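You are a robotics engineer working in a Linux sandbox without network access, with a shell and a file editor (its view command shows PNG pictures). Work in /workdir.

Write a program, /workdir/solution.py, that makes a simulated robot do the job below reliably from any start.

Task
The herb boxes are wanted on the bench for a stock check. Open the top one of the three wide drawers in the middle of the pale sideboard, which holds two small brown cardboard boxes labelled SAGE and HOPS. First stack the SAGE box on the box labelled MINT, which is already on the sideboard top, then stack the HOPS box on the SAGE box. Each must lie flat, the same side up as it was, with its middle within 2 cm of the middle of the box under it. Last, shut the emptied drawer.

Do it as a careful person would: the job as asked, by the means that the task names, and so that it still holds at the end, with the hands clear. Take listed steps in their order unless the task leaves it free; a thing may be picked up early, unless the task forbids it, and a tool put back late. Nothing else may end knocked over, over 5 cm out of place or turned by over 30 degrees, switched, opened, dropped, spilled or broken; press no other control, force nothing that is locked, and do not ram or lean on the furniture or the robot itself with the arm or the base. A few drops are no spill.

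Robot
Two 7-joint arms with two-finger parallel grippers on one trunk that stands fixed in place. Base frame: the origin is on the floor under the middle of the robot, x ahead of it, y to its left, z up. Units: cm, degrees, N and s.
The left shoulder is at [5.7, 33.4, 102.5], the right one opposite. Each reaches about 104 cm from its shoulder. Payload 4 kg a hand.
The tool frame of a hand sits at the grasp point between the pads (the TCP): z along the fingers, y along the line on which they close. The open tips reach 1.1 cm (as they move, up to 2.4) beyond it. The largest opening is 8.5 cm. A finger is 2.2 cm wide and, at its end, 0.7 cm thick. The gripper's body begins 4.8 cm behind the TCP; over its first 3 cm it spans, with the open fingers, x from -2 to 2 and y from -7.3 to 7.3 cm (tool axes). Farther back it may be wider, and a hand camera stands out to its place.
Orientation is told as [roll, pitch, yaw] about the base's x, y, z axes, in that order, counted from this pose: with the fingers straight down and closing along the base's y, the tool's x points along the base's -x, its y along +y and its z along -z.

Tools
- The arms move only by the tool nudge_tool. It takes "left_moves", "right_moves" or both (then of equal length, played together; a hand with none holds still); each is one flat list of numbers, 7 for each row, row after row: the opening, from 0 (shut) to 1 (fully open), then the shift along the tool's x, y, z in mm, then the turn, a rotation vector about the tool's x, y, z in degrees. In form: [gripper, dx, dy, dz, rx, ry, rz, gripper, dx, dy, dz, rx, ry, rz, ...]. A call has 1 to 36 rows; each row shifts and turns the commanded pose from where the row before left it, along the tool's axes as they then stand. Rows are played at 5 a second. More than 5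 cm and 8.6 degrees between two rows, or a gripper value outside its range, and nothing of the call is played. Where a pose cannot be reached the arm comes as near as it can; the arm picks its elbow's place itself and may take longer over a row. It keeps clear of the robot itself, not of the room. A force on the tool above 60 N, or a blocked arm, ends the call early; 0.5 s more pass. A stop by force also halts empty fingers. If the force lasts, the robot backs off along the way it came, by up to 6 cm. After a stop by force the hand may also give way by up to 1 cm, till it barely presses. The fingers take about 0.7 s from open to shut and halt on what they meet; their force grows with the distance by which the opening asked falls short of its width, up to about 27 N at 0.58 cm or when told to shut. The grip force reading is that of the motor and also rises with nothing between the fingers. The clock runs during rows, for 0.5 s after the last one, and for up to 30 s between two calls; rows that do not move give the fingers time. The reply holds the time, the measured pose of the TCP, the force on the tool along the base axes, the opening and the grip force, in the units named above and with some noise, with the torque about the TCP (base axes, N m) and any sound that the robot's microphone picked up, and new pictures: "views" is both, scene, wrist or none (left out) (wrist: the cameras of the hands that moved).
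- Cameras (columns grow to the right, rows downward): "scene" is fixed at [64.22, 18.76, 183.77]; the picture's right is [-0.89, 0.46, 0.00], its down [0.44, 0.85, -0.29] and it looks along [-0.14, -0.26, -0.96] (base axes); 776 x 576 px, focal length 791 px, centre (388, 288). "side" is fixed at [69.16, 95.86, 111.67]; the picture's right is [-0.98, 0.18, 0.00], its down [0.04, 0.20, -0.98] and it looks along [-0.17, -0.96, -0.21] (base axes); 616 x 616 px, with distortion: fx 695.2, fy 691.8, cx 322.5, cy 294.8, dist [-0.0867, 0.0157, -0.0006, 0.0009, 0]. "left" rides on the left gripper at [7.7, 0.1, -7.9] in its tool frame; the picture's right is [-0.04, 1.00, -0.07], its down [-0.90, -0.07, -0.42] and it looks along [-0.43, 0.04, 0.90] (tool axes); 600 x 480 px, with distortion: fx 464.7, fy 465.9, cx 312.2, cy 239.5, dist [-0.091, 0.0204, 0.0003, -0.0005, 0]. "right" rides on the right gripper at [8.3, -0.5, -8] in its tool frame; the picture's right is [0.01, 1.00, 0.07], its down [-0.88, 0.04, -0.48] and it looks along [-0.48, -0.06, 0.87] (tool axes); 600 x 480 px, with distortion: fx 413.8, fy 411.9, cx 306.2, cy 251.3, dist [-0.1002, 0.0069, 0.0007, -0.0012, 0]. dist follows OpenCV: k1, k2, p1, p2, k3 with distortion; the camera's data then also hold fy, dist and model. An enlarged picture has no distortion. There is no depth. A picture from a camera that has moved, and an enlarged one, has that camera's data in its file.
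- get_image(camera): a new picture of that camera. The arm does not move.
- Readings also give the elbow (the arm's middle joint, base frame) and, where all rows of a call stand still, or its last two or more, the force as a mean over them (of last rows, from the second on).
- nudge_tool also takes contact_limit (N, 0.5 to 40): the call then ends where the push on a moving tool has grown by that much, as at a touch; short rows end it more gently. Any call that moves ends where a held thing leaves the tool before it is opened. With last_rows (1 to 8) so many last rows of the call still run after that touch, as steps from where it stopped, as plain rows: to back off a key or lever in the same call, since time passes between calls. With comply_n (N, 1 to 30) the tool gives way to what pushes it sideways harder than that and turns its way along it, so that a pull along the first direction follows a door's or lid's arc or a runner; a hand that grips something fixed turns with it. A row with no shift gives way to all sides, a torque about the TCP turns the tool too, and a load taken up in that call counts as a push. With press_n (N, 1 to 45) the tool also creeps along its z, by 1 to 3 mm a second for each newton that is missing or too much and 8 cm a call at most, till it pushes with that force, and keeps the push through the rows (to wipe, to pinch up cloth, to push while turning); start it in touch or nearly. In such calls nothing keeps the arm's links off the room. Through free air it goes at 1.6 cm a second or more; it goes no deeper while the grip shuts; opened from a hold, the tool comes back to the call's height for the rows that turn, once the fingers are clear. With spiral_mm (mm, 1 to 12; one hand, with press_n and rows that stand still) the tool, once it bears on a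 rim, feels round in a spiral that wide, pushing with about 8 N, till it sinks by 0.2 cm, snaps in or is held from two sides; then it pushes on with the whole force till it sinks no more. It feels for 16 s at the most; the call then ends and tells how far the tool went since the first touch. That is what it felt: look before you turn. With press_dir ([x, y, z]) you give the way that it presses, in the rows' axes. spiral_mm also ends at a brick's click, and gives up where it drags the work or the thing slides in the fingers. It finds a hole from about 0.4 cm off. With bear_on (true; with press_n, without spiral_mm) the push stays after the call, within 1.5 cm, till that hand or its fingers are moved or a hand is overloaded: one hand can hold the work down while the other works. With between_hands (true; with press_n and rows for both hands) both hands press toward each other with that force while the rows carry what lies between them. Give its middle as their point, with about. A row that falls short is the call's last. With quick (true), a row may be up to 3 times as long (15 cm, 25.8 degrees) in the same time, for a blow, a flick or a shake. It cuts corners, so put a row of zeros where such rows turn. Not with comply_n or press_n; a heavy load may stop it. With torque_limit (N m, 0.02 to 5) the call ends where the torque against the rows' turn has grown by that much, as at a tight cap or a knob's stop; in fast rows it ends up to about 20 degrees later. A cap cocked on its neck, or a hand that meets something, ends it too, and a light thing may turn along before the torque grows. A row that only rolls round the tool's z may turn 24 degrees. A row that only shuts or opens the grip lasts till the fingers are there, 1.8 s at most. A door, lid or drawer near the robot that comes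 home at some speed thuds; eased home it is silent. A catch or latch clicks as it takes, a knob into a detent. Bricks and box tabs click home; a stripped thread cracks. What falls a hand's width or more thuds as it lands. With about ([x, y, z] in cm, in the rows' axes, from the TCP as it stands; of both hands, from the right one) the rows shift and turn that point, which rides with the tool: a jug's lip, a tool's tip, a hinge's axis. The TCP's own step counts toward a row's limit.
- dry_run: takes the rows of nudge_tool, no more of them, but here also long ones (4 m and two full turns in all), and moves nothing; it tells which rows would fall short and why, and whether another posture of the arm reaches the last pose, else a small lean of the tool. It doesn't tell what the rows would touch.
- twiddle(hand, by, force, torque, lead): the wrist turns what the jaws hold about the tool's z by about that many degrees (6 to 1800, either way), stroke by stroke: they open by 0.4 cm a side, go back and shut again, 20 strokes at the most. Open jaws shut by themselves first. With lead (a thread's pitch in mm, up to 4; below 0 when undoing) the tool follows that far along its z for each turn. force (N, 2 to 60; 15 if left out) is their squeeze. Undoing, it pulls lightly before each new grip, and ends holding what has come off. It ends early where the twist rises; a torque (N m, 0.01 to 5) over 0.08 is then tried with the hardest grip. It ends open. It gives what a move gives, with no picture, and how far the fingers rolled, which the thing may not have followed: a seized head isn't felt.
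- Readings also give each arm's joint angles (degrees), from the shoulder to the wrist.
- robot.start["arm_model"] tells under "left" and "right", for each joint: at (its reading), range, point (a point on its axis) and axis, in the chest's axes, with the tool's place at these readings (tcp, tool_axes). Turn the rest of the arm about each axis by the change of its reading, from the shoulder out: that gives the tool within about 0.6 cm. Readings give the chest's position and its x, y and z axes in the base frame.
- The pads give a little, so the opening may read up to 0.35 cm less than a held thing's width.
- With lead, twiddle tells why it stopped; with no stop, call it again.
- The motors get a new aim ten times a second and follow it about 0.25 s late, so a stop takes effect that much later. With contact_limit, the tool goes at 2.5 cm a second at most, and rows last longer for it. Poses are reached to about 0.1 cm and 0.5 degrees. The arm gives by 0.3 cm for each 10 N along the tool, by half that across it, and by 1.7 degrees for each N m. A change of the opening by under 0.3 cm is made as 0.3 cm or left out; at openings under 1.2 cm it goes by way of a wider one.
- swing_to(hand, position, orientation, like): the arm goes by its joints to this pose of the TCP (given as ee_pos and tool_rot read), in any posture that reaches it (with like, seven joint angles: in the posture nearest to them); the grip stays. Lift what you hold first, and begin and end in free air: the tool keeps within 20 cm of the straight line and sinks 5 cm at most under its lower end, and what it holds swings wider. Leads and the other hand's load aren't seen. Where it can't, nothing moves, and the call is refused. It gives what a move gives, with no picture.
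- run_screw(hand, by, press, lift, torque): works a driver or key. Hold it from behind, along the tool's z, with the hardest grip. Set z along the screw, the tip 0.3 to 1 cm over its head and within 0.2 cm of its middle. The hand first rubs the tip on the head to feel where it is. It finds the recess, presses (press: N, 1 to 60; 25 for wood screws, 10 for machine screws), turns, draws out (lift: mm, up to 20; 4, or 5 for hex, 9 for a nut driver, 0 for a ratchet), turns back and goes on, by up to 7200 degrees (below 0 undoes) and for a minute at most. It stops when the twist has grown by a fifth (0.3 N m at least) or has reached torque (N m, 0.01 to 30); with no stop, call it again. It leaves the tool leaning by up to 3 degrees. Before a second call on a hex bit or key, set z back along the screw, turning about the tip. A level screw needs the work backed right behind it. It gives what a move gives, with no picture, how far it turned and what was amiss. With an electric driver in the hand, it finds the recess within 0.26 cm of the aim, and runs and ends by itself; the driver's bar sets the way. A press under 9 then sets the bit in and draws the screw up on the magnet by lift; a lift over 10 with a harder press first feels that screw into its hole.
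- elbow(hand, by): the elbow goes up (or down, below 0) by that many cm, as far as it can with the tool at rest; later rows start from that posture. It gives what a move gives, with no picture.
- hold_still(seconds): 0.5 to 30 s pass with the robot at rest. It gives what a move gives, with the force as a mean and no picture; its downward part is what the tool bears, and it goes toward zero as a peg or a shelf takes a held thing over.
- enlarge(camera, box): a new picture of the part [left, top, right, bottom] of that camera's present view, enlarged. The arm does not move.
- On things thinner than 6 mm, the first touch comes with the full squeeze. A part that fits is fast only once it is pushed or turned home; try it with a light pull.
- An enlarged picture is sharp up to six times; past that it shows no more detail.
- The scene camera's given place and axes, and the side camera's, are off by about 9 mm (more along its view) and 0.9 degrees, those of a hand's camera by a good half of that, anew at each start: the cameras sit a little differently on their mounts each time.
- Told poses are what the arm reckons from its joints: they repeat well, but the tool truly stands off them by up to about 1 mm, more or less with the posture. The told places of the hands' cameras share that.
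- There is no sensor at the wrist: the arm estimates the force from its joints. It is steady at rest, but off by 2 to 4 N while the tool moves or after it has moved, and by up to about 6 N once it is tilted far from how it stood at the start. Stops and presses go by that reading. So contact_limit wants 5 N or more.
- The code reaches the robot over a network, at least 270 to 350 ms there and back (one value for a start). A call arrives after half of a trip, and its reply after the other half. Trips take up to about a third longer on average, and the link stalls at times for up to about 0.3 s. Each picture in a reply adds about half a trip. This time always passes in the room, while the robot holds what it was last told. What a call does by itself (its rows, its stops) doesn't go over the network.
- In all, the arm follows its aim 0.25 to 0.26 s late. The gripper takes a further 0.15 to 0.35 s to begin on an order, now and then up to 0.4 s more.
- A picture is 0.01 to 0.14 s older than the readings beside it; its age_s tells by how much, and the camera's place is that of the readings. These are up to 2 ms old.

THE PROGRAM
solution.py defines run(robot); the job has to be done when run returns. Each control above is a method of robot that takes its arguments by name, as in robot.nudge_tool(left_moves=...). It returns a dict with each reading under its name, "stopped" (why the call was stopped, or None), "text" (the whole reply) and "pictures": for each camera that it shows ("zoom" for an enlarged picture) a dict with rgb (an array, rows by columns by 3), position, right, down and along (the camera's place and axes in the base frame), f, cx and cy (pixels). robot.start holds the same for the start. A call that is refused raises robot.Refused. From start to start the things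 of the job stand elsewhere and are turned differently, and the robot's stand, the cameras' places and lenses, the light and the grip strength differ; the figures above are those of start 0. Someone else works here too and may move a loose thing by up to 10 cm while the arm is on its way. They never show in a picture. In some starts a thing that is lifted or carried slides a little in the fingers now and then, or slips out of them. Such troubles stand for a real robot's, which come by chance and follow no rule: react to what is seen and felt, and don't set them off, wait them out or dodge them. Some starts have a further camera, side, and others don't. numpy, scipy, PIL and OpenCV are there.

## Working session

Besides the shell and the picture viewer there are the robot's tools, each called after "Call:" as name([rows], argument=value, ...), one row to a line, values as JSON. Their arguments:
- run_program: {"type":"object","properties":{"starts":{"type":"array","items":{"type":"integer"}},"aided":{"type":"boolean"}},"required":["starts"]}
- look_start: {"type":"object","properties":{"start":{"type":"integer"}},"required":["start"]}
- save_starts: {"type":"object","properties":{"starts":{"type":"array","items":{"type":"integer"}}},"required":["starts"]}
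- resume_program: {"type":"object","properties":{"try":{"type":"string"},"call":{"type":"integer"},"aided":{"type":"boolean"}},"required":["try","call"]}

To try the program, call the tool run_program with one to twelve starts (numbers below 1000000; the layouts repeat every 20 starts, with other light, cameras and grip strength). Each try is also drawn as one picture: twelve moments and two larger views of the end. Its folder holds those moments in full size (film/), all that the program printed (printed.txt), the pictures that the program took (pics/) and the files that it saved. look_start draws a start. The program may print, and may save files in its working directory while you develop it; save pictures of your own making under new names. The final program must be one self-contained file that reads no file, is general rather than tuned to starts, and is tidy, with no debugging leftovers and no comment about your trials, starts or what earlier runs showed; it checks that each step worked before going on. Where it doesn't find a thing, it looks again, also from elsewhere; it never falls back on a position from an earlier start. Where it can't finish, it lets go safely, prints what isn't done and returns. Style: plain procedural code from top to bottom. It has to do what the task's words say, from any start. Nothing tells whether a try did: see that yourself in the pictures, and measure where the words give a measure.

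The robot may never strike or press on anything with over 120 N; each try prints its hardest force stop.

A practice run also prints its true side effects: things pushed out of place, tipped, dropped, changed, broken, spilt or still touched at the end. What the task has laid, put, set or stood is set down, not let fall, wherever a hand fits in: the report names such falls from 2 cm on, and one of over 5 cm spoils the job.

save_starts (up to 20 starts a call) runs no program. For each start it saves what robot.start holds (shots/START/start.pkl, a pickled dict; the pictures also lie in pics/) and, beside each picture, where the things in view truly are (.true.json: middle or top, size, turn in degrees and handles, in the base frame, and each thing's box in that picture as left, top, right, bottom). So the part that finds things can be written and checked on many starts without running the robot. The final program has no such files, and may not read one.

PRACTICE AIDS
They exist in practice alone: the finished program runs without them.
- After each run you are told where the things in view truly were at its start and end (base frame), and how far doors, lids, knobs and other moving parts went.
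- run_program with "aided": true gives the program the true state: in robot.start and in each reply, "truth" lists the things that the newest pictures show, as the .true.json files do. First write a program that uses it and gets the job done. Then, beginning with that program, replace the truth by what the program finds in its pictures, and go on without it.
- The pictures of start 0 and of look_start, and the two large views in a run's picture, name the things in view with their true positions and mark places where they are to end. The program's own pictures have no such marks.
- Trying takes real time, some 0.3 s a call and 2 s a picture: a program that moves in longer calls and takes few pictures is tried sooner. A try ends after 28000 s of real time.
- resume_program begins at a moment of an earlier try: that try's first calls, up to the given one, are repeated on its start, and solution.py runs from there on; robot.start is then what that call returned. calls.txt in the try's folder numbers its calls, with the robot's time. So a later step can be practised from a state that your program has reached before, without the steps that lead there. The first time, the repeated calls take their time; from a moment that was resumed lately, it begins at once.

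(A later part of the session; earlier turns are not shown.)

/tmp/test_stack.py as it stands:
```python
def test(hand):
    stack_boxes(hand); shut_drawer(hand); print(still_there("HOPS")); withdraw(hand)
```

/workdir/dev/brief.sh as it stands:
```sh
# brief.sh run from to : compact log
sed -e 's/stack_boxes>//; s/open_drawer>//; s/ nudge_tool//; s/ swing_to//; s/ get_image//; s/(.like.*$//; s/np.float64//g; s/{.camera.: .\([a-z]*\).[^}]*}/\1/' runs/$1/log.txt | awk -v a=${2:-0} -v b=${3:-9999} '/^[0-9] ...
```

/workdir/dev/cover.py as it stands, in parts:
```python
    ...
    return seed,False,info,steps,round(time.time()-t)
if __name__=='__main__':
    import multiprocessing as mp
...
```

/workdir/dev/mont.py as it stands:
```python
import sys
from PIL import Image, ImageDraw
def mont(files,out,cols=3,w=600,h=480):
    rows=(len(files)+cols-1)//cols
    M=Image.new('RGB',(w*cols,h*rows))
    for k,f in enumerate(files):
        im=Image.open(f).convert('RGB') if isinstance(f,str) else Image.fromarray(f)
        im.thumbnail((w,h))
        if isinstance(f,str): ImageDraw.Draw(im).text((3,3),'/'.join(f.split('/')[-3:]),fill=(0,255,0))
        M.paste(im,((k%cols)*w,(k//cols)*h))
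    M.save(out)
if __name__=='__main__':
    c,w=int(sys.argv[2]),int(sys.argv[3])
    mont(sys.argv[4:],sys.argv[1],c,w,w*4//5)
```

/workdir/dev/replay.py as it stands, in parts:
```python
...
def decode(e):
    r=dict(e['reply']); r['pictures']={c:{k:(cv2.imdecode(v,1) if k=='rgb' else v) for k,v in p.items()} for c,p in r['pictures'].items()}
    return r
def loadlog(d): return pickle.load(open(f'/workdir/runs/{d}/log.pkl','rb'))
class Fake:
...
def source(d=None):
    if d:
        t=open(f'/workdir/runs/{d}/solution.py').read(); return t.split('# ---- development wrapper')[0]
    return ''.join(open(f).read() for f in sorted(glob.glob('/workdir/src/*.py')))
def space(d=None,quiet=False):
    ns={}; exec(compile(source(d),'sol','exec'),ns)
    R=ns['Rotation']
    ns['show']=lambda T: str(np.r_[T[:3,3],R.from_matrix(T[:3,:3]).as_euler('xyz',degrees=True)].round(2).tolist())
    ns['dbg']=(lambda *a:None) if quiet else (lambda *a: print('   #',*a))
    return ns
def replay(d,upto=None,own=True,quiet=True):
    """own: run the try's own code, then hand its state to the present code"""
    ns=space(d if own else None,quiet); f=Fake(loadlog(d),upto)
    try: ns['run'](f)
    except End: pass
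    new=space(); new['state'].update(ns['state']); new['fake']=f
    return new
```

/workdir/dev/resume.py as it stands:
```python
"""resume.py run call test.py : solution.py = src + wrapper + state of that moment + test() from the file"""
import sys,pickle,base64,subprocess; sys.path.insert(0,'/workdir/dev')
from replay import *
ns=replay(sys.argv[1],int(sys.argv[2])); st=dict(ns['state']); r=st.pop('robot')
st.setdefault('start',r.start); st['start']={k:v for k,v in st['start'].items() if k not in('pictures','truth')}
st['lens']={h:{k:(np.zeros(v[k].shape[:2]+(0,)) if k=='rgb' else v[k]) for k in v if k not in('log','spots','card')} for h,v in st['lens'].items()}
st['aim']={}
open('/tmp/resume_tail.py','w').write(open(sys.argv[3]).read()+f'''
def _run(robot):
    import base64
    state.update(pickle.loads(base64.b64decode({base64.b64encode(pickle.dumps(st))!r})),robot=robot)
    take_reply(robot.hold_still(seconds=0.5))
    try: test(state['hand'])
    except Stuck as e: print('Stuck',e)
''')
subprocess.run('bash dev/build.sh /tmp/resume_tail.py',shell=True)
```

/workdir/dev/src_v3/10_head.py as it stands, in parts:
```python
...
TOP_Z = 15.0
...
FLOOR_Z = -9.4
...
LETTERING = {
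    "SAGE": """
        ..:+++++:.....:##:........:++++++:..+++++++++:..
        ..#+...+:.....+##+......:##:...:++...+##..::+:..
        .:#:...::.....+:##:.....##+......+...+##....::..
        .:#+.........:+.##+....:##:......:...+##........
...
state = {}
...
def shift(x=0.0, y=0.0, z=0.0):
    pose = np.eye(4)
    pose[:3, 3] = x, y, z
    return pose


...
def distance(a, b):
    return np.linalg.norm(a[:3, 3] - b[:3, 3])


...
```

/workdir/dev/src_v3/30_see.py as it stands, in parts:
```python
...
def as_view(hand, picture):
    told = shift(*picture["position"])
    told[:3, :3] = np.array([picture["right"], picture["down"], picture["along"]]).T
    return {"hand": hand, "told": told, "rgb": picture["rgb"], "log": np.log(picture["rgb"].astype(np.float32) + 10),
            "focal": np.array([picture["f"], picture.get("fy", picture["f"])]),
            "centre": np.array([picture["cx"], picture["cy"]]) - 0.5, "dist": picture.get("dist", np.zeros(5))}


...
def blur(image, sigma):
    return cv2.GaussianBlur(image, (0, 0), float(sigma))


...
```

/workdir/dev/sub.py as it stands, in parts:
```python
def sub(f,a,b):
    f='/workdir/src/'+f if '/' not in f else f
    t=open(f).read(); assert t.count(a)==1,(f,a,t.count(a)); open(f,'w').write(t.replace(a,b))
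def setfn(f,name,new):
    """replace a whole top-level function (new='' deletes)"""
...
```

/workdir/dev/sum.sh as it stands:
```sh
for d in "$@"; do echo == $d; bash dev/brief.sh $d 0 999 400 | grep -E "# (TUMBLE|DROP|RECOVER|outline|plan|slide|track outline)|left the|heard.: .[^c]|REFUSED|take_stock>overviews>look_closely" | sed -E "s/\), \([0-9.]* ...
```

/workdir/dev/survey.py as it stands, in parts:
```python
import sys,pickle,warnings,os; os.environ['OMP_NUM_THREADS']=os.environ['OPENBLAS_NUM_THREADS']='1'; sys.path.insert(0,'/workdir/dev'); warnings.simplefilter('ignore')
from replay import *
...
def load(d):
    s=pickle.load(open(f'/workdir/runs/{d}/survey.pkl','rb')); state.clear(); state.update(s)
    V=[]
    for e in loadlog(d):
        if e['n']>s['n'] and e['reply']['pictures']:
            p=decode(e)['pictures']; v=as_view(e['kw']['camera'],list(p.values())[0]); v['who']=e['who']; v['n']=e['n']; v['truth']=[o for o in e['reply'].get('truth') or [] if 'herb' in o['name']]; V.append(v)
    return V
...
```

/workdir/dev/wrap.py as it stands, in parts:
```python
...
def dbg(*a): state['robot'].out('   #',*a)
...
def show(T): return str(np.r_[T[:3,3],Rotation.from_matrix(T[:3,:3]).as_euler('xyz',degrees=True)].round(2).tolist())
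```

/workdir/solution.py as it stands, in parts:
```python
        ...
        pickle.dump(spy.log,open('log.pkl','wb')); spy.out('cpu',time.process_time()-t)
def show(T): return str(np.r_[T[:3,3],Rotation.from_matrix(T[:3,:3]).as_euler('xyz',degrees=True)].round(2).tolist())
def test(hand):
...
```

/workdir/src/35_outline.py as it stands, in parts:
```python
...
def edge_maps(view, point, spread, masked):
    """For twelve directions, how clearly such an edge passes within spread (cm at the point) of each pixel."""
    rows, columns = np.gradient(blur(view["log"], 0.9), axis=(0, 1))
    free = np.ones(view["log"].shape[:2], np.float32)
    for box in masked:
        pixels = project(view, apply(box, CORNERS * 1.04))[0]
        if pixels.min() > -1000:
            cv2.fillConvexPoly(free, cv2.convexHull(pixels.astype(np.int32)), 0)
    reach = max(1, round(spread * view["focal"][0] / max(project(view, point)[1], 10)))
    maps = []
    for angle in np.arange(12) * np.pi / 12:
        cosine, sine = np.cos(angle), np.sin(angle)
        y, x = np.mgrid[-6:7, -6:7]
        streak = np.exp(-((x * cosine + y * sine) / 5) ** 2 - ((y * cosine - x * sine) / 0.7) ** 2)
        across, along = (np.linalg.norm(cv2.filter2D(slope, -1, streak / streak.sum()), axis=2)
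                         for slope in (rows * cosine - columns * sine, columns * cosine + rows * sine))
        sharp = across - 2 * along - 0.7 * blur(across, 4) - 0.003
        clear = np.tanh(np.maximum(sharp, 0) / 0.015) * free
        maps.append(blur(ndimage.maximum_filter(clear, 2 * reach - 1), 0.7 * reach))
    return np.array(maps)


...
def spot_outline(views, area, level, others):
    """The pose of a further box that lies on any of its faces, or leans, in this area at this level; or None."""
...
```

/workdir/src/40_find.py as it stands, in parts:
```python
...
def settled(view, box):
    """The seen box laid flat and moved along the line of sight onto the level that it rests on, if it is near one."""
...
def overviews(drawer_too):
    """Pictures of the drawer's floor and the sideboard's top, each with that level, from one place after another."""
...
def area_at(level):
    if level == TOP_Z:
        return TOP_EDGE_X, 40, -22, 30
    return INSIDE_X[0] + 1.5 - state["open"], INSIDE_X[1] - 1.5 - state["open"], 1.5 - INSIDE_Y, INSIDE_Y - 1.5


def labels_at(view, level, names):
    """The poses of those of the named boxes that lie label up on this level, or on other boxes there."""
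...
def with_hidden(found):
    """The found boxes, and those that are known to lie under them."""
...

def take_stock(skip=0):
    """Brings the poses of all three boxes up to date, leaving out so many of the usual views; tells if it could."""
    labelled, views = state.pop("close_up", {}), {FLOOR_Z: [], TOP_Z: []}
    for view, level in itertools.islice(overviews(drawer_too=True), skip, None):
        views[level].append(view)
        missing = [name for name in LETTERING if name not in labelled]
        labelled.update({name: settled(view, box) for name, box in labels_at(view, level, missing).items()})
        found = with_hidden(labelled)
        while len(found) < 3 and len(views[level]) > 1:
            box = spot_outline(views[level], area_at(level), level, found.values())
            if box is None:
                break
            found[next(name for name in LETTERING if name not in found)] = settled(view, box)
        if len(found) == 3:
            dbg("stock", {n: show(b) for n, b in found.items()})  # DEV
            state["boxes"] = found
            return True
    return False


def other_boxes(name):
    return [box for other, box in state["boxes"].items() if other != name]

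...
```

```bash
cd /workdir && bash dev/brief.sh 017_start57 0 999 230 | cut -c1-230
```

```text
2 _run>test>take_stock>overviews>travel>swing right t 214.8 [49.95, -9.43, 95.18] [-1.1, 5.9, -17.0] F [0.9, 1.0, 0.2] w 5.2 0.1 q [ 25 34 -1 78 -3 74 138] 
3 _run>test>take_stock>overviews>grip right t 216.7 [49.95, -9.43, 95.18] [-1.1, 5.8, -17.1] F [0.8, 1.0, 0.2] w 8.48 0.1 q [ 25 34 -1 78 -3 74 138] 
4 _run>test>take_stock>overviews>look right [33.24, ([45.4, -11.0, 65.8], 42.0, 140), ([76.1, -16.7, 88.3], -163.0, 0), ([46.0, -17.9, 63.9], 0.0, 0)]
5 _run>test>take_stock>overviews>look_closely enlarge left [33.24, ([45.4, -11.0, 65.8], 42.0, 140), ([76.1, -16.7, 88.3], -163.0, 0), ([46.0, -17.9, 63.9], 0.0, 0)]
6 _run>test>take_stock>overviews>face_point>travel>swing right t 232.1 [24.37, -10.81, 98.18] [24.1, -26.0, -34.7] F [-1.4, 0.1, -0.7] w 8.48 0.0 q [ 83 -6 -3 138 46 49 34] 
7 _run>test>take_stock>overviews>look right [33.24, ([76.1, -16.7, 88.3], -163.0, 0)]
 # outline [45.42, -11.05, 65.47, 0.83, 39.25, 42.21] 0.33
8 _run>test>take_stock>overviews>face_point>travel>swing right t 255.6 [67.08, -11.06, 112.09] [-0.1, -20.0, 8.7] F [-1.4, -0.6, 0.3] w 8.48 0.1 q [ 20 34 -3 50 7 77 166] 
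9 _run>test>take_stock>overviews>look right [33.24, ([76.1, -16.7, 88.3], -163.0, 0)]
 # outline [105.82, -25.83, 89.91, -59.94, 7.58, 22.81] 0.32
10 _run>test>take_stock>overviews>face_point>travel>swing right t 289.1 [62.82, -14.77, 105.95] [0.4, 55.1, -172.2] F [-3.7, -1.1, 1.0] w 8.48 0.1 q [ 23 14 -2 114 99 15 -109] 
11 _run>test>take_stock>overviews>look right [33.24, ([76.1, -16.7, 88.3], -163.0, 0)]
 # outline [104.66, -5.15, 89.7, 25.54, -9.89, 100.15] 0.3
12 _run>test>take_stock>overviews>face_point>travel>swing right t 328.6 [44.37, -10.01, 90.8] [-0.2, -0.1, 14.5] F [-0.4, -1.5, 0.9] w 8.48 0.1 q [ 30 27 -2 98 1 54 163] 
13 _run>test>take_stock>overviews>look right [33.24, ([45.4, -11.0, 65.8], 42.0, 140), ([76.1, -16.7, 88.3], -163.0, 0), ([46.0, -17.9, 63.9], 0.0, 0)]
 # outline [45.43, -11.02, 65.28, -0.1, 39.72, 41.37] 0.62
 # stock {'HOPS': '[46.04, -17.94, 63.86, -0.0, 0.0, -0.2]', 'MINT': '[76.05, -16.76, 88.26, 0.0, 0.0, -163.57]', 'SAGE': '[45.43, -11.02, 65.28, 179.9, 39.72, 41.37]'}
 # plan SAGE ((41.35), (5.5), (6.8), '[46.62, -9.97, 66.33, 179.92, 9.72, 41.42]', 'held', '[-1.39, 0.0, 1.31, 0.0, -30.0, -0.0]', 'goal', '[76.88, -0.72, 88.26, 180.0, 0.0, 30.0]')
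14 _run>test>move_box>travel>swing right t 359.5 [48.98, -9.5, 98.23] [-0.1, -9.5, -138.4] F [1.3, -0.8, 1.3] w 8.48 0.0 q [30 34 0 71 2 84 12] 
15 _run>test>move_box>grip right t 361.2 [48.98, -9.5, 98.24] [-0.1, -9.5, -138.4] F [1.2, -0.8, 1.2] w 6.8 0.1 q [30 34 0 71 2 84 12] 
16 _run>test>move_box>glide right t 364.8 [47.34, -9.26, 72.28] [-0.1, -9.6, -138.3] F [-1.4, 1.3, -0.6] w 6.8 0.1 q [31 53 0 90 2 47 9] 
17 _run>test>move_box>take_hold>look right [33.24, ([45.4, -11.0, 65.8], 42.0, 140), ([76.1, -16.7, 88.3], -163.0, 0), ([46.0, -17.9, 63.9], 0.0, 0)]
 # track outline [45.1, -11.25, 65.28, 179.9, 39.72, 42.31] 0.87
18 _run>test>move_box>take_hold>glide right t 369.5 [46.85, -9.67, 70.76] [-0.2, -9.9, -137.8] F [-0.1, -0.5, 0.6] w 6.8 0.1 q [31 54 0 91 3 45 9] 
19 _run>test>move_box>take_hold>feel_way>glide right {'contact_limit': 7} t 372.7 [46.24, -10.1, 66.33] [-0.2, -9.9, -137.8] F [0.1, -1.2, 1.4] w 6.8 0.1 q [31 59 0 92 3 39 9] 
20 _run>test>move_box>take_hold>grip_gently>grip right t 374.4 [46.23, -10.1, 66.32] [-0.2, -9.9, -137.3] F [-0.7, -0.1, 2.0] w 5.79 0.1 q [31 59 0 92 3 39 9] 
21 _run>test>move_box>take_hold>grip_gently>grip right t 375.6 [46.23, -10.1, 66.32] [-0.2, -9.9, -137.3] F [-0.7, -0.1, 2.0] w 5.52 0.2 q [31 59 0 92 3 39 9] 
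22 _run>test>move_box>take_hold>grip_gently>grip right t 377.8 [46.24, -10.1, 66.36] [-0.2, -9.8, -137.3] F [-0.2, -0.5, 1.5] w 5.36 9.0 q [31 59 0 92 3 39 9] 
23 _run>test>move_box>glide right t 380.0 [47.36, -9.23, 72.3] [-0.2, -9.8, -138.3] F [2.4, 1.8, 1.0] w 5.36 9.1 q [30 53 0 89 3 47 9] 
24 _run>test>move_box>glide right t 383.1 [49.0, -9.37, 98.38] [-0.2, -9.8, -138.3] F [-1.6, 1.4, 1.2] w 5.36 8.8 q [29 35 -2 71 3 84 11] 
25 _run>test>move_box>carry_over>glide right t 386.7 [77.39, -0.32, 95.16] [-0.2, 29.9, -150.0] F [-3.3, -1.4, 0.9] w 5.36 8.0 q [22 51 -2 52 -3 47 8] 
26 _run>test>move_box>glide right t 388.1 [77.34, -0.37, 92.62] [-0.2, 29.9, -150.0] F [-2.5, -1.1, 1.3] w 5.36 9.0 q [22 52 -2 55 -3 44 9] 
27 _run>test>move_box>set_down>feel_way>glide right {'contact_limit': 7} t 392.7 [77.39, -0.27, 89.57] [-0.1, 30.3, -150.0] F [-0.8, -2.7, 6.6] w 5.36 9.2 q [22 53 -2 58 -3 39 9] 
28 _run>test>move_box>set_down>grip right t 394.8 [77.39, -0.28, 89.57] [-0.1, 30.4, -150.0] F [-0.6, -2.9, 1.6] w 7.33 0.2 q [22 53 -2 58 -3 39 9] 
29 _run>test>move_box>set_down>glide right t 396.8 [74.27, -2.14, 95.09] [0.0, 29.8, -150.0] F [-1.7, -3.0, 0.0] w 7.33 0.1 q [22 45 -2 64 -3 42 9] 
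30 _run>test>take_stock>overviews>travel>swing right t 404.3 [50.0, -9.5, 95.28] [-1.3, 5.8, -17.3] F [-1.0, -1.2, 0.8] w 7.33 0.0 q [ 26 34 -1 78 -3 74 138] 
31 _run>test>take_stock>overviews>grip right t 406.0 [49.96, -9.59, 95.28] [-1.3, 5.8, -17.3] F [0.5, -0.3, 0.8] w 8.51 0.1 q [ 26 34 -1 78 -3 74 138] 
32 _run>test>take_stock>overviews>look right [33.24, ([76.1, -16.7, 88.3], -163.0, 0), ([46.0, -17.9, 63.9], 0.0, 0)]
33 _run>test>take_stock>overviews>look_closely enlarge left []
34 _run>test>take_stock>overviews>face_point>travel>swing right t 421.2 [24.38, -10.79, 98.25] [24.0, -26.0, -34.5] F [-1.0, -2.8, 0.3] w 8.51 0.0 q [ 81 -6 -5 137 46 49 34] 
35 _run>test>take_stock>overviews>look right []
 # outline [74.87, -25.96, 66.5, 94.15, 38.58, 160.28] 0.32
36 _run>test>take_stock>overviews>face_point>travel>swing right t 444.7 [67.04, -11.13, 112.05] [0.1, -19.9, 8.6] F [-0.5, 0.2, 1.2] w 8.51 0.1 q [ 21 34 -2 50 6 77 166] 
37 _run>test>take_stock>overviews>look right []
 # outline [77.02, -0.68, 88.26, 0.0, 0.0, 30.1] 0.61
 # stock {'HOPS': '[46.04, -17.94, 63.86, 0.0, 0.0, 0.04]', 'MINT': '[76.05, -16.75, 88.26, 0.0, 0.0, -163.41]', 'SAGE': '[77.02, -0.68, 88.26, 180.0, 0.0, 30.1]'}
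 # plan SAGE ((27.58), (5.5), (8.1), '[76.71, -0.85, 89.57, -180.0, 30.0, -149.9]', 'held', '[0.35, 0.0, 1.31, 0.0, -30.0, 180.0]', 'goal', '[76.52, -3.7, 90.01, 30.0, 90.0, 0.0]')
38 _run>test>move_box>travel>swing right t 482.3 [74.06, -2.36, 96.75] [0.0, -29.9, 30.4] F [-2.7, -0.9, 0.8] w 8.51 0.1 q [ 24 44 2 63 -8 44 -168] 
39 _run>test>move_box>grip right t 483.6 [74.06, -2.35, 96.77] [0.0, -29.9, 29.9] F [-0.7, -2.9, 1.4] w 8.13 0.2 q [ 24 44 3 63 -8 44 -168] 
40 _run>test>move_box>glide right t 484.8 [74.11, -2.33, 94.74] [0.0, -29.9, 29.9] F [-1.0, -3.5, -1.0] w 8.13 0.1 q [ 25 45 5 65 -11 41 -166] 
41 _run>test>move_box>take_hold>look right []
 # track outline [79.75, 0.43, 88.26, 180.0, 0.0, 18.34] 0.26
42 _run>test>move_box>glide right t 489.2 [74.06, -2.4, 96.75] [0.0, -29.8, 29.9] F [0.3, -1.3, 0.1] w 8.08 0.0 q [ 25 44 5 63 -10 44 -167] 
43 _run>test>take_stock>overviews>travel>swing right t 505.5 [49.93, -9.5, 95.26] [-1.2, 5.8, -17.3] F [-0.7, 1.5, -0.1] w 8.13 0.1 q [ 26 34 0 78 -3 74 138] 
44 _run>test>take_stock>overviews>grip right t 507.0 [49.94, -9.48, 95.27] [-1.2, 5.8, -17.3] F [-0.7, 1.6, 0.0] w 8.51 0.1 q [ 26 34 0 78 -3 74 138] 
45 _run>test>take_stock>overviews>look right []
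46 _run>test>take_stock>overviews>look_closely enlarge left []
47 _run>test>take_stock>overviews>face_point>travel>swing right t 514.3 [24.39, -10.81, 98.25] [24.0, -26.2, -34.6] F [-2.1, -1.8, 0.3] w 8.51 0.1 q [ 83 -6 -4 137 46 50 34] 
48 _run>test>take_stock>overviews>look right []
49 _run>test>take_stock>overviews>face_point>travel>swing right t 527.5 [67.05, -11.03, 112.06] [0.1, -19.9, 8.9] F [-1.3, -0.5, -0.3] w 8.51 0.0 q [ 21 34 -2 50 6 77 166] 
50 _run>test>take_stock>overviews>look right []
51 _run>test>take_stock>overviews>face_point>travel>swing right t 547.8 [62.81, -14.84, 105.94] [0.0, 54.8, -172.2] F [-2.4, 0.3, -0.3] w 8.51 0.1 q [ 23 14 -2 114 98 14 -108] 
52 _run>test>take_stock>overviews>look right []
 # outline [77.49, -6.75, 87.81, -1.32, 2.1, 31.58] 0.61
 # outline [94.61, -21.41, 90.21, 41.59, 4.44, 78.08] 0.3
53 _run>test>take_stock>overviews>face_point>travel>swing right t 592.9 [44.36, -10.05, 90.75] [0.1, 0.0, 14.6] F [-0.6, 1.0, -0.4] w 8.51 0.0 q [ 30 27 -2 98 1 54 163] 
54 _run>test>take_stock>overviews>look right []
 # outline [74.19, -25.62, 66.22, 91.37, 56.2, 161.92] 0.55
 # stock {'MINT': '[76.03, -16.73, 88.26, 0.0, 0.0, -163.62]', 'HOPS': '[45.99, -17.94, 63.86, -0.0, 0.0, -0.22]', 'SAGE': '[74.19, -25.62, 66.22, 91.37, 56.2, 161.92]'}
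 # plan SAGE None
cpu 199.353547437
```

```bash
cd /workdir && cat > /tmp/warm.py <<'E'
import sys,time,glob,os; sys.path.insert(0,'/workdir/dev')
from replay import *
from mont import mont
ims=[]
for d in sorted(glob.glob('/workdir/runs/01[1-6]*')):
    if not os.path.exists(d+'/log.pkl'): continue
    L=loadlog(os.path.basename(d))
    e=[e for e in L if e['name']=='get_image' and 'overviews' in e['who']]
    if not e: continue
    p=list(decode(e[min(1,len(e)-1) if 0 else 0])['pictures'].values())[0]
    lg=cv2.GaussianBlur(np.log(p['rgb'].astype(np.float32)+10),(0,0),1.5); w=lg[...,0]-lg[...,2]
    im=p['rgb'].copy(); im[w<0.25]=(im[w<0.25]*[0.3,0.3,1]).astype(np.uint8)
    ims.append(im); print(os.path.basename(d), np.median(w[200:280,260:340]).round(2),end='; ')
mont(ims,'/tmp/warm.png',6,300,240)
E
python3 /tmp/warm.py
```

```text
011_start13 0.07; 011_start14 -0.04; 011_start15 0.09; 011_start16 0.02; 011_start17 0.06; 011_start19 0.33; 011_start27 -0.01; 011_start28 -0.03; 011_start29 0.18; 011_start32 -0.01; 012_start12 0.0; 013_start40 -0.05; 014_start40 -0.05; 015_start41 0.09; 015_start43 -0.01; 015_start48 0.19; 015_start49 0.01; 015_start54 0.01; 015_start56 0.1; 016_start42 0.05; 016_start45 0.03; 016_start46 0.1; 016_start50 0.07; 016_start51 0.14; 016_start57 0.01; 
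```

View /tmp/warm.png

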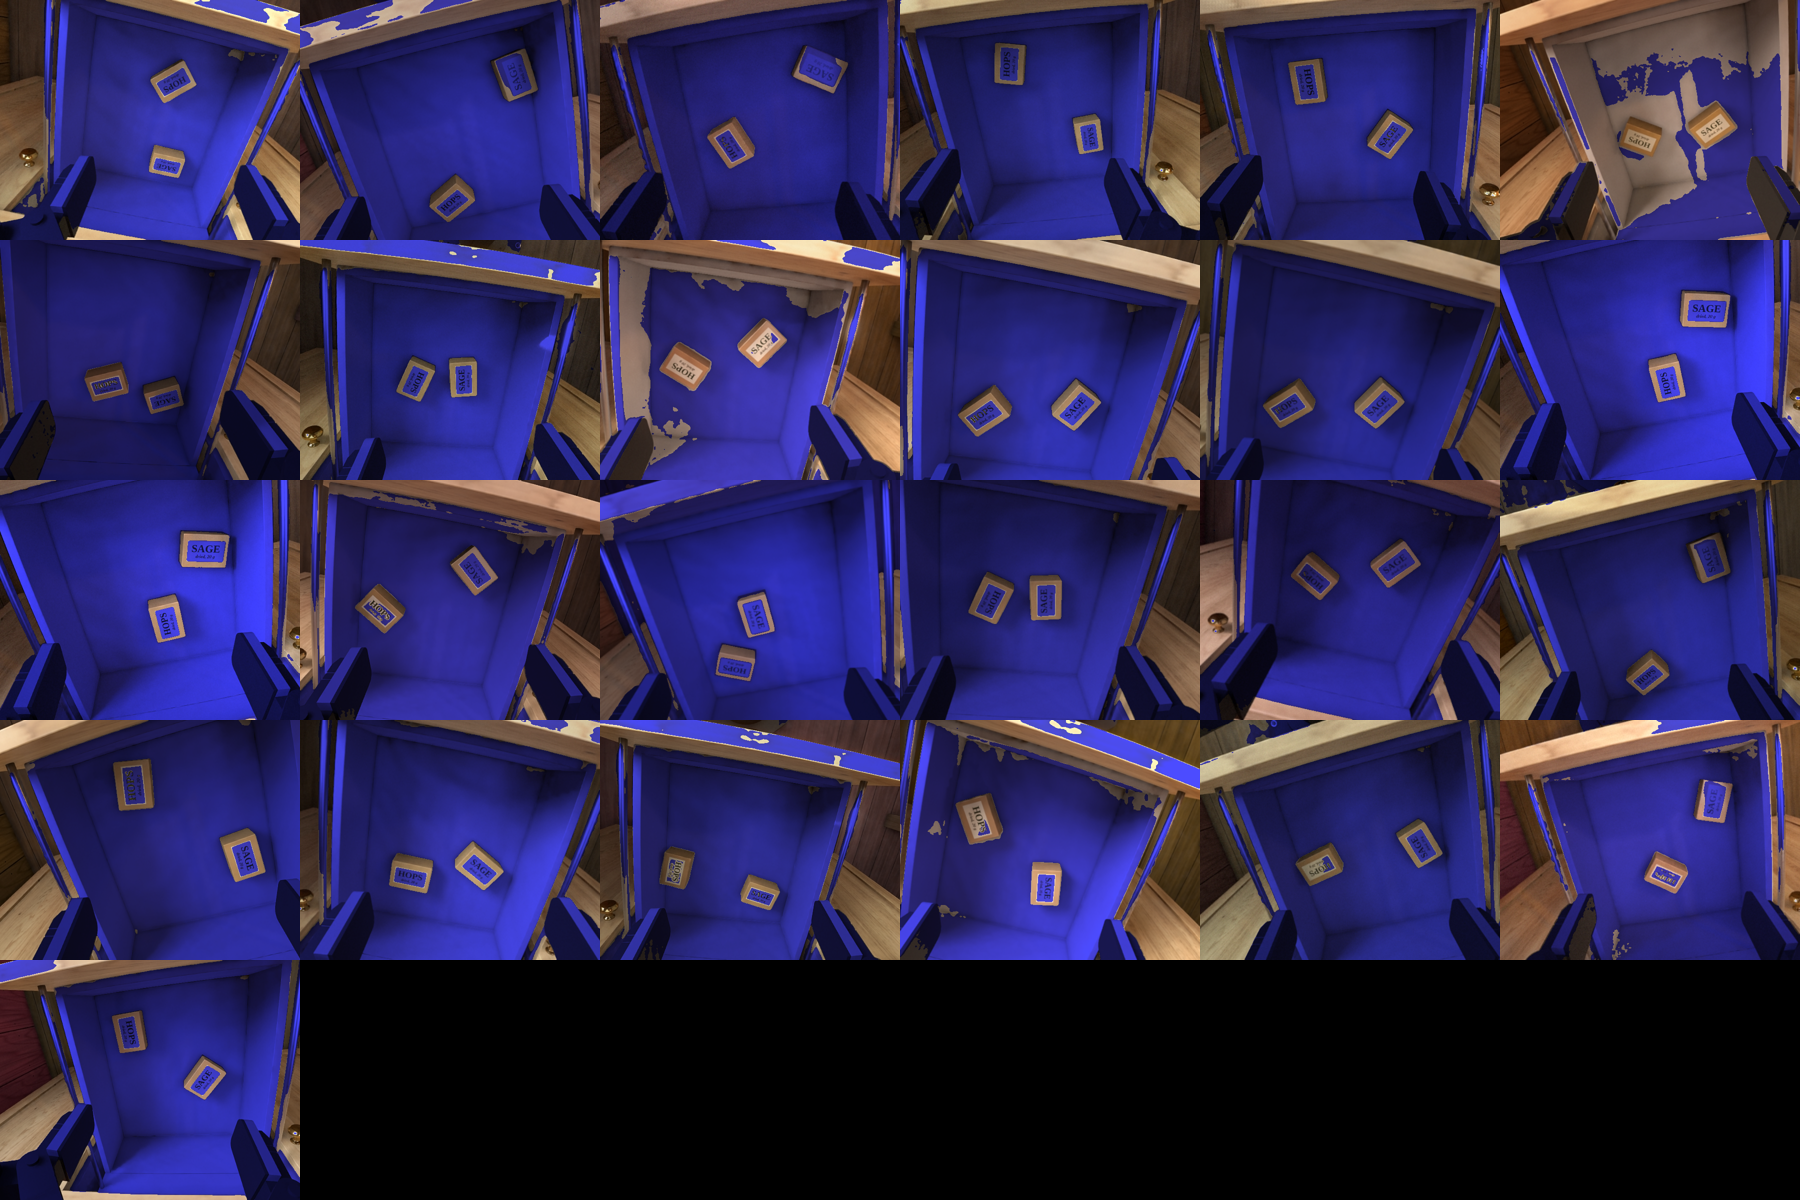

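```bash
cd /workdir && python3 - <<'E'
import sys; sys.path.insert(0,'dev')
from sub import *
sub('35_outline.py','''    """For twelve directions, how clearly such an edge passes within spread (cm at the point) of each pixel."""
    rows, columns = np.gradient(blur(view["log"], 0.9), axis=(0, 1))
    free = np.ones(view["log"].shape[:2], np.float32)
''','''    """For twelve directions, how clearly such an edge passes within spread (cm at the point) of each pixel.

    Edges with nothing brown beside them count half, those on the masked boxes not at all.
    """
    rows, columns = np.gradient(blur(view["log"], 0.9), axis=(0, 1))
    weight = np.clip(ndimage.maximum_filter(blur(view["log"][..., 0] - view["log"][..., 2], 2), 9) / 0.22, 0.5, 1)
''')
sub('35_outline.py','cv2.fillConvexPoly(free,','cv2.fillConvexPoly(weight,')
sub('35_outline.py','/ 0.015) * free','/ 0.015) * weight')
setfn('40_find.py','take_stock','''
def take_stock(skip=0):
    """Brings the poses of all three boxes up to date, leaving out so many of the usual views; tells if it could."""
    labelled, plain, views = state.pop("close_up", {}), [], {FLOOR_Z: [], TOP_Z: []}
    for view, level in itertools.islice(overviews(drawer_too=True), skip, None):
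        views[level].append(view)
        missing = [name for name in LETTERING if name not in labelled]
        labelled.update({name: settled(view, box) for name, box in labels_at(view, level, missing).items()})
        found = with_hidden(labelled)
        missing = [name for name in LETTERING if name not in found]
        plain = [box for box in plain if all(distance(box, other) > 3 for other in found.values())]
        while len(plain) < len(missing) and len(views[level]) > 1:
            box = spot_outline(views[level], area_at(level), level, [*found.values(), *plain])
            if box is None:
                break
            plain.append(settled(view, box))
        if len(plain) >= len(missing):
            state["boxes"] = found | dict(zip(missing, plain))
            dbg("stock", {n: show(b) for n, b in state["boxes"].items()})  # DEV
            return True
    return False
''')
E
cat > /tmp/t57b.py <<'E'
import sys,time; sys.path.insert(0,'/workdir/dev')
from replay import *
ns=replay('016_start57',50); globals().update(ns)
log={e['n']:e for e in loadlog('017_start57')}
V={n:as_view('right',decode(log[n])['pictures']['right']) for n in (4,7,13,48,50,52,54)}
oth=[shift(46,-17.94,63.86),state['boxes']['MINT']]
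for ns_,lev in ((4,7,13),FLOOR_Z),((48,54),FLOOR_Z),((50,52),TOP_Z):
    t=time.time(); b=spot_outline([V[n] for n in ns_],area_at(lev),lev,oth); print(time.time()-t, None if b is None else (show(b),b[2,2]))
E
python3 /tmp/t57b.py; python3 --version
```

```text
END at nudge_tool {'right_moves': ''}
   # outline [45.43, -11.01, 65.28, 0.11, 39.42, 41.61] 0.62
17.45386528968811 ('[45.43, -11.01, 65.28, -179.89, 39.42, 41.61]', np.float64(-0.7724959928174733))
   # outline [43.02, -10.63, 64.98, 85.15, -0.52, 83.85] 0.3
12.142728805541992 None
   # outline [77.49, -6.75, 87.81, -1.32, 2.1, 31.58] 0.61
13.548288583755493 ('[77.49, -6.75, 87.81, 178.68, 2.1, 31.58]', np.float64(-0.9990596670304155))
Python 3.13.15
```

```bash
cd /workdir && python3 dev/resume.py 016_start57 50 /tmp/test_stack.py; for s in 42 45 46 50 51; do bash dev/sum.sh 016_start$s | grep -vE "^[0-9]+  \(" | cut -c1-90; tail -2 runs/016_start$s/calls.txt | head -1; done
```

```text
1618 solution.py
END at nudge_tool {'right_moves': ''}
== 016_start42
 # plan SAGE ((1.03 ->, '[65.14, 1.8, 91.9, 0.0, 0.0, 109.5]')
 # DROP [ 2.37 3.77 26. ] under [ 7.58 2.17 17. ]
52 move_box>carry_over>grip left t 139.3 [59.83, 3.26, 97.56] [0.0, 0.1, 94.7] F [-1.7, -0
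 # outline [96.85, -0.86, 88.46, 33.07, 4.59, 84.92] 0.43
 # outline [90.32, 12.94, 87.86, -9.75, -6.79, 100.84] 0.33
 # outline [43.56, 9.94, 64.71, -30.82, 89.33, -2.73] 0.74
 # plan SAGE ((14.41 ->, '[64.49, 17.62, 89.65, -165.0, 90.0, 0.0]')
 # track outline [43.4, 9.91, 64.87, 61.44, 89.4, 89.14] 0.89
 # outline [64.39, 17.65, 89.65, -163.66, 90.0, 0.0] 0.58
 # plan SAGE ((3.8 ->, '[69.59, 14.8, 87.9, 0.0, 0.0, -15.0]')
 # plan SAGE ((0.67 ->, '[65.16, 1.82, 91.9, 0.0, 0.0, -70.45]')
 # DROP [ 9.03 7.82 26. ] under [ 7.6 2.19 17. ]
 # outline [70.68, 10.42, 88.65, 90.0, 0.0, 129.11] 0.63
 # plan SAGE ((15.38 ->, '[69.59, 14.8, 88.65, 90.0, 0.0, -120.0]')
 # track outline [70.63, 10.57, 88.13, 88.83, -4.96, 128.81] 0.91
 # outline [69.83, 15.02, 88.14, 91.74, 1.5, 59.46] 0.55
 # outline [89.9, 13.95, 87.89, 7.82, 3.24, 10.66] 0.34
 # outline [69.67, 15.02, 88.65, 90.0, 0.0, 60.82] 0.58
 # plan SAGE ((6.73 ->, '[64.49, 17.62, 87.9, 0.0, 0.0, 165.0]')
 # plan SAGE ((0.67 ->, '[65.11, 1.68, 91.9, 0.0, 0.0, 109.25]')
 # plan HOPS ((3.86 ->, '[65.03, 1.64, 95.9, 0.0, 0.0, 109.23]')
 # DROP [ 5.17 1.04 30. ] under [ 7.46 2.02 21. ]
 # plan HOPS ((0.84 ->, '[65.03, 1.64, 95.9, 0.0, 0.0, 109.23]')
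 # DROP [ 5.33 2.78 32.2 ] under [ 7.46 2.02 21. ]
 # plan HOPS ((0.83 ->, '[65.03, 1.64, 95.9, 0.0, 0.0, 109.23]')
295 910.7 s enlarge
== 016_start45
 # plan SAGE ((6.16 ->, '[80.16, 5.49, 92.88, 0.0, 0.0, 15.48]')
 # DROP [ 9.2 -4.4 26. ] under [12.08 -5.52 17. ]
 # outline [42.42, 2.25, 65.23, 90.0, 0.0, 96.11] 0.26
 # outline [72.43, 4.05, 90.63, -19.44, 90.0, 0.0] 0.47
 # outline [72.43, 4.05, 90.63, -19.35, 90.0, 0.0] 0.58
 # plan SAGE ((3.41 ->, '[74.07, 19.45, 88.88, 0.0, 0.0, -15.0]')
 # plan SAGE ((2.02 ->, '[80.31, 5.53, 92.88, 0.0, 0.0, -164.59]')
 # DROP [ 4.98 9.68 25.1 ] under [12.23 -5.5 17. ]
 # plan SAGE ((2.07 ->, '[80.32, 5.54, 92.88, 0.0, 0.0, -164.63]')
 # plan HOPS ((9.29 ->, '[80.24, 5.49, 96.88, 0.0, 0.0, 45.28]')
 # DROP [ 6.73 -6.25 30. ] under [12.16 -5.53 21. ]
 # outline [76.6, -3.19, 67.48, 94.44, 41.6, 166.88] 0.28
 # outline [104.81, 26.44, 89.04, 26.57, 0.29, 99.78] 0.36
 # outline [109.55, 3.99, 88.88, 0.0, 0.0, 70.12] 0.39
 # outline [43.08, -2.91, 65.96, 86.21, 20.05, 95.01] 0.41
 # outline [103.05, 26.26, 89.92, 28.27, -3.7, 103.36] 0.46
 # outline [70.81, -7.84, 89.63, 90.0, 0.0, 49.64] 0.61
 # plan HOPS ((7.5 ->, '[74.07, 19.45, 88.88, 0.0, 0.0, -45.0]')
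 # plan HOPS ((2.36 ->, '[80.24, 5.48, 96.88, 0.0, 0.0, -178.39]')
 # DROP [ 7.35 7.09 30. ] under [12.16 -5.54 21. ]
200 move_box>carry_over>grip left t 772.8 [73.83, 17.69, 103.21] [0.0, 30.1, 146.1] F [2.5
 # plan HOPS ((2.25 ->, '[80.25, 5.5, 96.88, 0.0, 0.0, -178.39]')
252 908.3 s enlarge
== 016_start46
 # plan SAGE ((2.08 ->, '[73.35, 4.18, 92.21, 0.0, 0.0, 34.36]')
 # DROP [-2.52 3.28 26. ] under [10.08 -0.68 17. ]
53 move_box>carry_over>grip heard': 'thud, th
 # outline [101.04, 20.75, 89.1, 32.49, -6.87, 105.93] 0.38
 # outline [102.78, -1.35, 88.69, 27.16, 5.57, 70.83] 0.38
 # outline [64.21, 6.39, 64.56, 90.0, 0.0, 129.55] 0.72
 # plan SAGE ((21.69 ->, '[68.99, 22.52, 88.96, 90.0, 0.0, 180.0]')
 # track outline [64.18, 6.29, 64.56, 90.0, 0.0, 130.04] 0.9
 # outline [69.01, 22.49, 88.96, 90.0, 0.0, -0.11] 0.53
 # plan SAGE ((6.23 ->, '[69.28, 19.54, 88.21, 0.0, 0.0, -15.0]')
 # track outline [69.04, 22.32, 88.53, -92.86, 0.96, -0.58] 0.89
 # plan SAGE ((2.36 ->, '[73.36, 4.18, 92.21, 0.0, 0.0, -145.73]')
 # DROP [ 7.29 8.16 26. ] under [10.09 -0.68 17. ]
123 move_box>carry_over>grip left t 379.6 [69.38, 12.59, 98.6] [0.2, 30.1, -171.8] F [-1.3
 # plan SAGE ((3.02 ->, '[73.35, 4.17, 92.21, 0.0, 0.0, -145.72]')
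 # plan HOPS ((5.07 ->, '[73.33, 4.04, 96.21, 0.0, 0.0, 34.4]')
 # DROP [ 1.92 -2.96 30. ] under [10.05 -0.82 21. ]
167 move_box>carry_over>grip left t 504.0 [64.81, 2.11, 101.89] [0.0, -15.0, -54.9] F [-2.
 # plan HOPS ((1.34 ->, '[73.37, 4.11, 96.21, 0.0, 0.0, 34.29]')
 # DROP [ 8.24 -1.42 30. ] under [10.09 -0.75 21. ]
 # plan HOPS ((1.37 ->, '[73.37, 4.11, 96.21, 0.0, 0.0, 34.29]')
230 677.0 s enlarge
== 016_start50
 # plan SAGE ((6.19 ->, '[67.85, 1.41, 92.2, 0.0, 0.0, 58.74]')
 # DROP [ 4.78 2.29 26. ] under [11.02 0.15 17. ]
52 move_box>carry_over>grip right t 135.1 [60.68, 3.98, 97.8] [0.0, 30.3, -173.1] F [-0.4,
 # plan SAGE ((0.29 ->, '[67.9, 1.36, 92.2, 0.0, 0.0, 59.66]')
left the tool
 # plan SAGE ((0.28 ->, '[67.92, 1.34, 92.2, 0.0, 0.0, 59.53]')
 # track outline [41.74, 4.4, 63.8, 0.0, 0.0, 43.64] 0.23
 # plan SAGE ((2.49 ->, '[67.91, 1.33, 92.2, 0.0, 0.0, 59.48]')
 # DROP [ 3.21 1.11 26. ] under [11.09 0.08 17. ]
 # plan SAGE ((4.36 ->, '[67.91, 1.35, 92.2, 0.0, 0.0, 59.61]')
 # plan HOPS ((3.29 ->, '[67.9, 1.57, 96.2, 0.0, 0.0, 29.47]')
left the tool
 # plan HOPS ((1.98 ->, '[67.91, 1.52, 96.2, 0.0, 0.0, 59.28]')
 # DROP [-2.43 -2.47 30. ] under [11.07 0.27 21. ]
156 move_box>carry_over>grip heard': 'thud, th
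 # outline [93.52, -8.68, 88.95, 90.0, 0.0, 74.31] 0.28
 # outline [92.13, -9.17, 88.2, 0.0, 0.0, 164.93] 0.35
 # outline [30.99, -6.39, 65.55, -165.23, 90.0, 0.0] 0.62
 # plan HOPS None
 # slide HOPS 0.4126310093109936 [31.21, -6.29, 71.93, 180.0, 30.0, 25.48] [39.7, 2.2, 71.
 # outline [93.47, -8.69, 88.95, 90.0, -0.0, 74.76] 0.3
 # outline [94.21, -8.74, 88.84, 28.25, 3.18, 76.46] 0.38
 # outline [30.83, -5.89, 65.55, 11.66, 90.0, 0.0] 0.6
 # plan HOPS None
 # slide HOPS 0.45658735901889924 [31.06, -5.78, 71.93, 180.0, 30.0, 25.48] [39.54, 2.7, 7
 # outline [94.01, -8.67, 89.79, 33.02, 5.06, 76.53] 0.31
 # outline [92.31, -14.98, 89.95, 11.37, 90.0, 0.0] 0.43
 # outline [31.49, -4.71, 65.55, -168.91, 90.0, 0.0] 0.79
 # plan HOPS None
 # slide HOPS 0.7404026866362508 [31.05, -4.68, 71.9, 180.0, 15.0, -4.52] [41.44, 1.32, 71
 # outline [94.5, -8.85, 89.48, 33.2, 5.01, 76.84] 0.29
 # outline [94.41, -8.79, 88.72, 28.16, 2.92, 76.42] 0.4
 # outline [38.25, -4.18, 63.8, 0.0, 0.0, 10.36] 0.82
 # plan HOPS ((28.91 ->, '[65.51, 16.49, 89.95, 165.0, -90.0, 0.0]')
 # track outline [37.99, -4.49, 63.42, -179.73, -0.22, 10.33] 0.89
 # outline [65.52, 16.52, 89.95, 13.55, 90.0, 0.0] 0.55
 # plan HOPS ((17.47 ->, '[65.75, 19.48, 89.95, 105.0, 90.0, 0.0]')
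 # track outline [65.88, 17.11, 89.21, 48.81, 84.65, 33.56] 0.89
 # plan HOPS ((3.49 ->, '[65.51, 16.49, 88.2, 0.0, 0.0, -135.0]')
 # plan HOPS ((0.95 ->, '[67.91, 1.54, 96.2, 0.0, 0.0, -120.65]')
 # DROP [ 5.56 12.51 29. ] under [11.07 0.29 21. ]
301 move_box>carry_over>grip right t 1191.5 [63.1, 13.93, 101.48] [0.0, 30.0, -134.7] F [0
 # plan HOPS ((0.88 ->, '[67.91, 1.53, 96.2, 0.0, 0.0, -120.64]')
343 1298.9 s enlarge
== 016_start51
 # plan SAGE None
 # plan SAGE ((8.2 ->, '[65.94, -5.14, 87.88, 0.0, 0.0, -165.0]')
 # plan SAGE ((4.73 ->, '[71.38, 8.82, 91.88, 0.0, 0.0, -179.61]')
 # DROP [ 5.71 -4.31 26. ] under [11.64 8.4 17. ]
73 move_box>carry_over>grip right t 199.5 [64.0, -3.35, 98.15] [0.0, -30.1, 12.3] F [0.8, 
 # plan SAGE ((0.93 ->, '[71.38, 8.83, 91.88, 0.0, 0.0, -179.67]')
 # DROP [10.29 6.34 26. ] under [11.64 8.4 17. ]
 # outline [71.09, 0.78, 88.63, 90.0, 0.0, -175.04] 0.68
 # plan SAGE ((17.11 ->, '[44.76, 8.85, 64.23, -90.0, 0.0, 150.0]')
 # track outline [71.13, 0.72, 88.27, -90.46, 0.88, -174.89] 0.9
 # outline [96.64, -9.76, 88.36, 30.09, -1.53, 73.95] 0.32
 # outline [96.99, -9.9, 88.24, 28.28, 2.41, 76.13] 0.46
 # outline [44.67, 8.79, 64.23, 90.0, 0.0, 150.4] 0.74
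 # plan SAGE ((6.68 ->, '[65.94, -5.14, 87.88, 0.0, 0.0, -135.0]')
 # outline [95.38, -9.51, 88.29, 118.09, 1.68, 75.69] 0.48
 # plan SAGE ((6.64 ->, '[71.23, 8.69, 91.88, 0.0, 0.0, -13.96]')
 # outline [94.31, -15.98, 89.63, 11.91, 90.0, 0.0] 0.41
 # plan HOPS ((3.1 ->, '[71.07, 8.64, 95.88, 0.0, 0.0, -178.97]')
 # DROP [-2.9 -0.1 30. ] under [11.34 8.19 21. ]
203 move_box>carry_over>grip heard': 'thud, th
 # outline [95.4, -10.5, 89.19, 2.71, -27.99, 164.94] 0.41
 # outline [95.5, -10.55, 89.06, 3.24, -28.07, 164.9] 0.41
 # outline [95.5, -10.55, 89.06, 3.24, -28.07, 164.9] 0.41
 # outline [96.83, -11.41, 89.78, 73.49, -24.76, 171.11] 0.35
 # outline [97.19, -9.94, 88.1, 28.08, 1.85, 75.9] 0.46
 # outline [36.19, 0.55, 63.97, 86.83, -0.54, 35.15] 0.81
 # plan HOPS ((17.82 ->, '[66.22, -2.15, 88.63, 90.0, 0.0, -120.0]')
 # track outline [35.94, 0.55, 63.88, 90.56, -0.37, 35.18] 0.87
 # outline [66.08, -2.18, 88.63, 90.0, 0.0, 60.06] 0.68
 # plan HOPS ((16.46 ->, '[66.22, -2.15, 88.63, 90.0, 0.0, -60.0]')
 # track outline [66.18, -2.36, 88.22, 88.59, 3.57, 60.49] 0.91
 # outline [66.19, -2.11, 88.63, 90.0, 0.0, 120.63] 0.62
 # plan HOPS ((9.45 ->, '[65.94, -5.14, 87.88, 0.0, 0.0, -90.0]')
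 # plan HOPS ((6.71 ->, '[71.18, 8.7, 95.88, 0.0, 0.0, 165.99]')
 # DROP [ 4.43 -4.54 30. ] under [11.45 8.26 21. ]
312 move_box>carry_over>grip right t 1210.3 [61.86, -3.57, 101.61] [0.0, 45.1, -170.9] F [
 # plan HOPS ((5.53 ->, '[71.21, 8.66, 95.88, 0.0, 0.0, 166.12]')
354 1324.2 s enlarge
```

Call:
resume_program(try="016_start57", call=76, aided=true)

```text
start 57: the program ran to its end; ended at 1404 s after 218 calls; force stops 0; side effects: herb sage was dropped, not set down; picture: runs/018_start57/film.png
truly, at the start (base frame, cm): top sideboard drawer middle [82.6, -13.5, 68.0], slid to 2.59 (shut 0.0, open 34.8); dried herb box middle [76.1, -16.7, 88.3], turned -163.0 degrees; left hot plate heat dial middle [72.9, -34.9, 90.6], turned to 210.0 degrees (shut 210.0, open 0.0); right hot plate heat dial middle [70.1, -57.8, 90.6], turned to 210.0 degrees (shut 210.0, open 0.0)
truly, at the end (base frame, cm): top sideboard drawer middle [85.2, -13.8, 68.0], slid to -0.0 (shut 0.0, open 34.8); dried herb box middle [76.0, -16.7, 92.3], turned -163.0 degrees; dried herb box middle [76.1, -16.7, 88.3], turned -164.0 degrees; dried herb box middle [76.0, -16.7, 96.3], turned 17.0 degrees; left hot plate heat dial middle [72.9, -34.9, 90.6], turned to 210.0 degrees (shut 210.0, open 0.0)
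truly, parts that move: top sideboard drawer slides from 0 (shut) to 348 (open) mm: 25.9 at the start, -0 to 332.4 on the way, -0 at the end; left hot plate heat dial turns from 210 (shut) to 0 (open) degrees: 210 at the start, 210 to 210 on the way, 210 at the end; right hot plate heat dial turns from 210 (shut) to 0 (open) degrees: 210 at the start, 210 to 210 on the way, 210 at the end; corks drawer slides from 0 (shut) to 125 (open) mm: 0 at the start, 0 to 0 on the way, 0 at the end; vials drawer slides from 0 (shut) to 125 (open) mm: 0 at the start, 0 to 0 on the way, 0 at the end; caps drawer slides from 0 (shut) to 125 (open) mm: 0 at the start, 0 to 0 on the way, 0 at the end; mint drawer slides from 0 (shut) to 125 (open) mm: 0 at the start, 0 to 0 on the way, 0 at the end; droppers drawer slides from 0 (shut) to 125 (open) mm: 0 at the start, 0 to 0 on the way, 0 at the end
True
```

```bash
cd /workdir && nproc && cat > dev/evaloutline.py <<'E'
import sys,time,os,pickle,copy; sys.path.insert(0,'/workdir/dev')
os.environ['OMP_NUM_THREADS']='1'; os.environ['OPENBLAS_NUM_THREADS']='1'
from replay import *
import warnings; warnings.filterwarnings('ignore')
from multiprocessing import Pool
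def collect(d):
    f=f'/tmp/outl_{d}.pkl'
    if os.path.exists(f): return
    ns=space(d,True); t=open(f'/workdir/runs/{d}/solution.py').read()
    exec(t[t.index('\n',t.index('def show(T)')):],ns)
    rec=[]; orig=ns['spot_outline']; last=[None]
    def d_(*a):
        if a[0]=='outline': last[0]=a
    ns['dbg']=d_
    def so(views,area,level,others):
        r=orig(views,area,level,others); st=ns['state']
        rec.append(([dict(v) for v in views],area,level,list(others),{k:copy.deepcopy(st[k]) for k in('board','open','mount')},last[0],r)); return r
    ns['spot_outline']=so
    try: ns['run'](Fake(loadlog(d),None))
    except End: pass
    pickle.dump(rec,open(f,'wb'))
def ev(a):
    d,i=a; cv2.setNumThreads(1)
    views,area,level,others,st,old,r=pickle.load(open(f'/tmp/outl_{d}.pkl','rb'))[i]
    ns=space(None,True); ns['state'].update(st); last=[None]
    ns['dbg']=lambda *a: last.__setitem__(0,a)
    ns['spot_outline'](views,area,level,others)
    return f"{d} {i} L{level} v{len(views)} {'T' if r is not None else ' '} {old[2]} -> {last[0][2]} {last[0][1]}"
if __name__=='__main__':
    D=sys.argv[1:]
    with Pool(os.cpu_count()) as p:
        p.map(collect,D)
        for s in p.imap(ev,[(d,i) for d in D for i in range(len(pickle.load(open(f'/tmp/outl_{d}.pkl','rb'))))]): print(s,flush=True)
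E
python3 dev/evaloutline.py 016_start42 016_start45 016_start46 016_start51
```

```text
2
Still running in the background as job /tmp/bash_jobs.1000/6e20ff2b1f38 (pid 5351).
```

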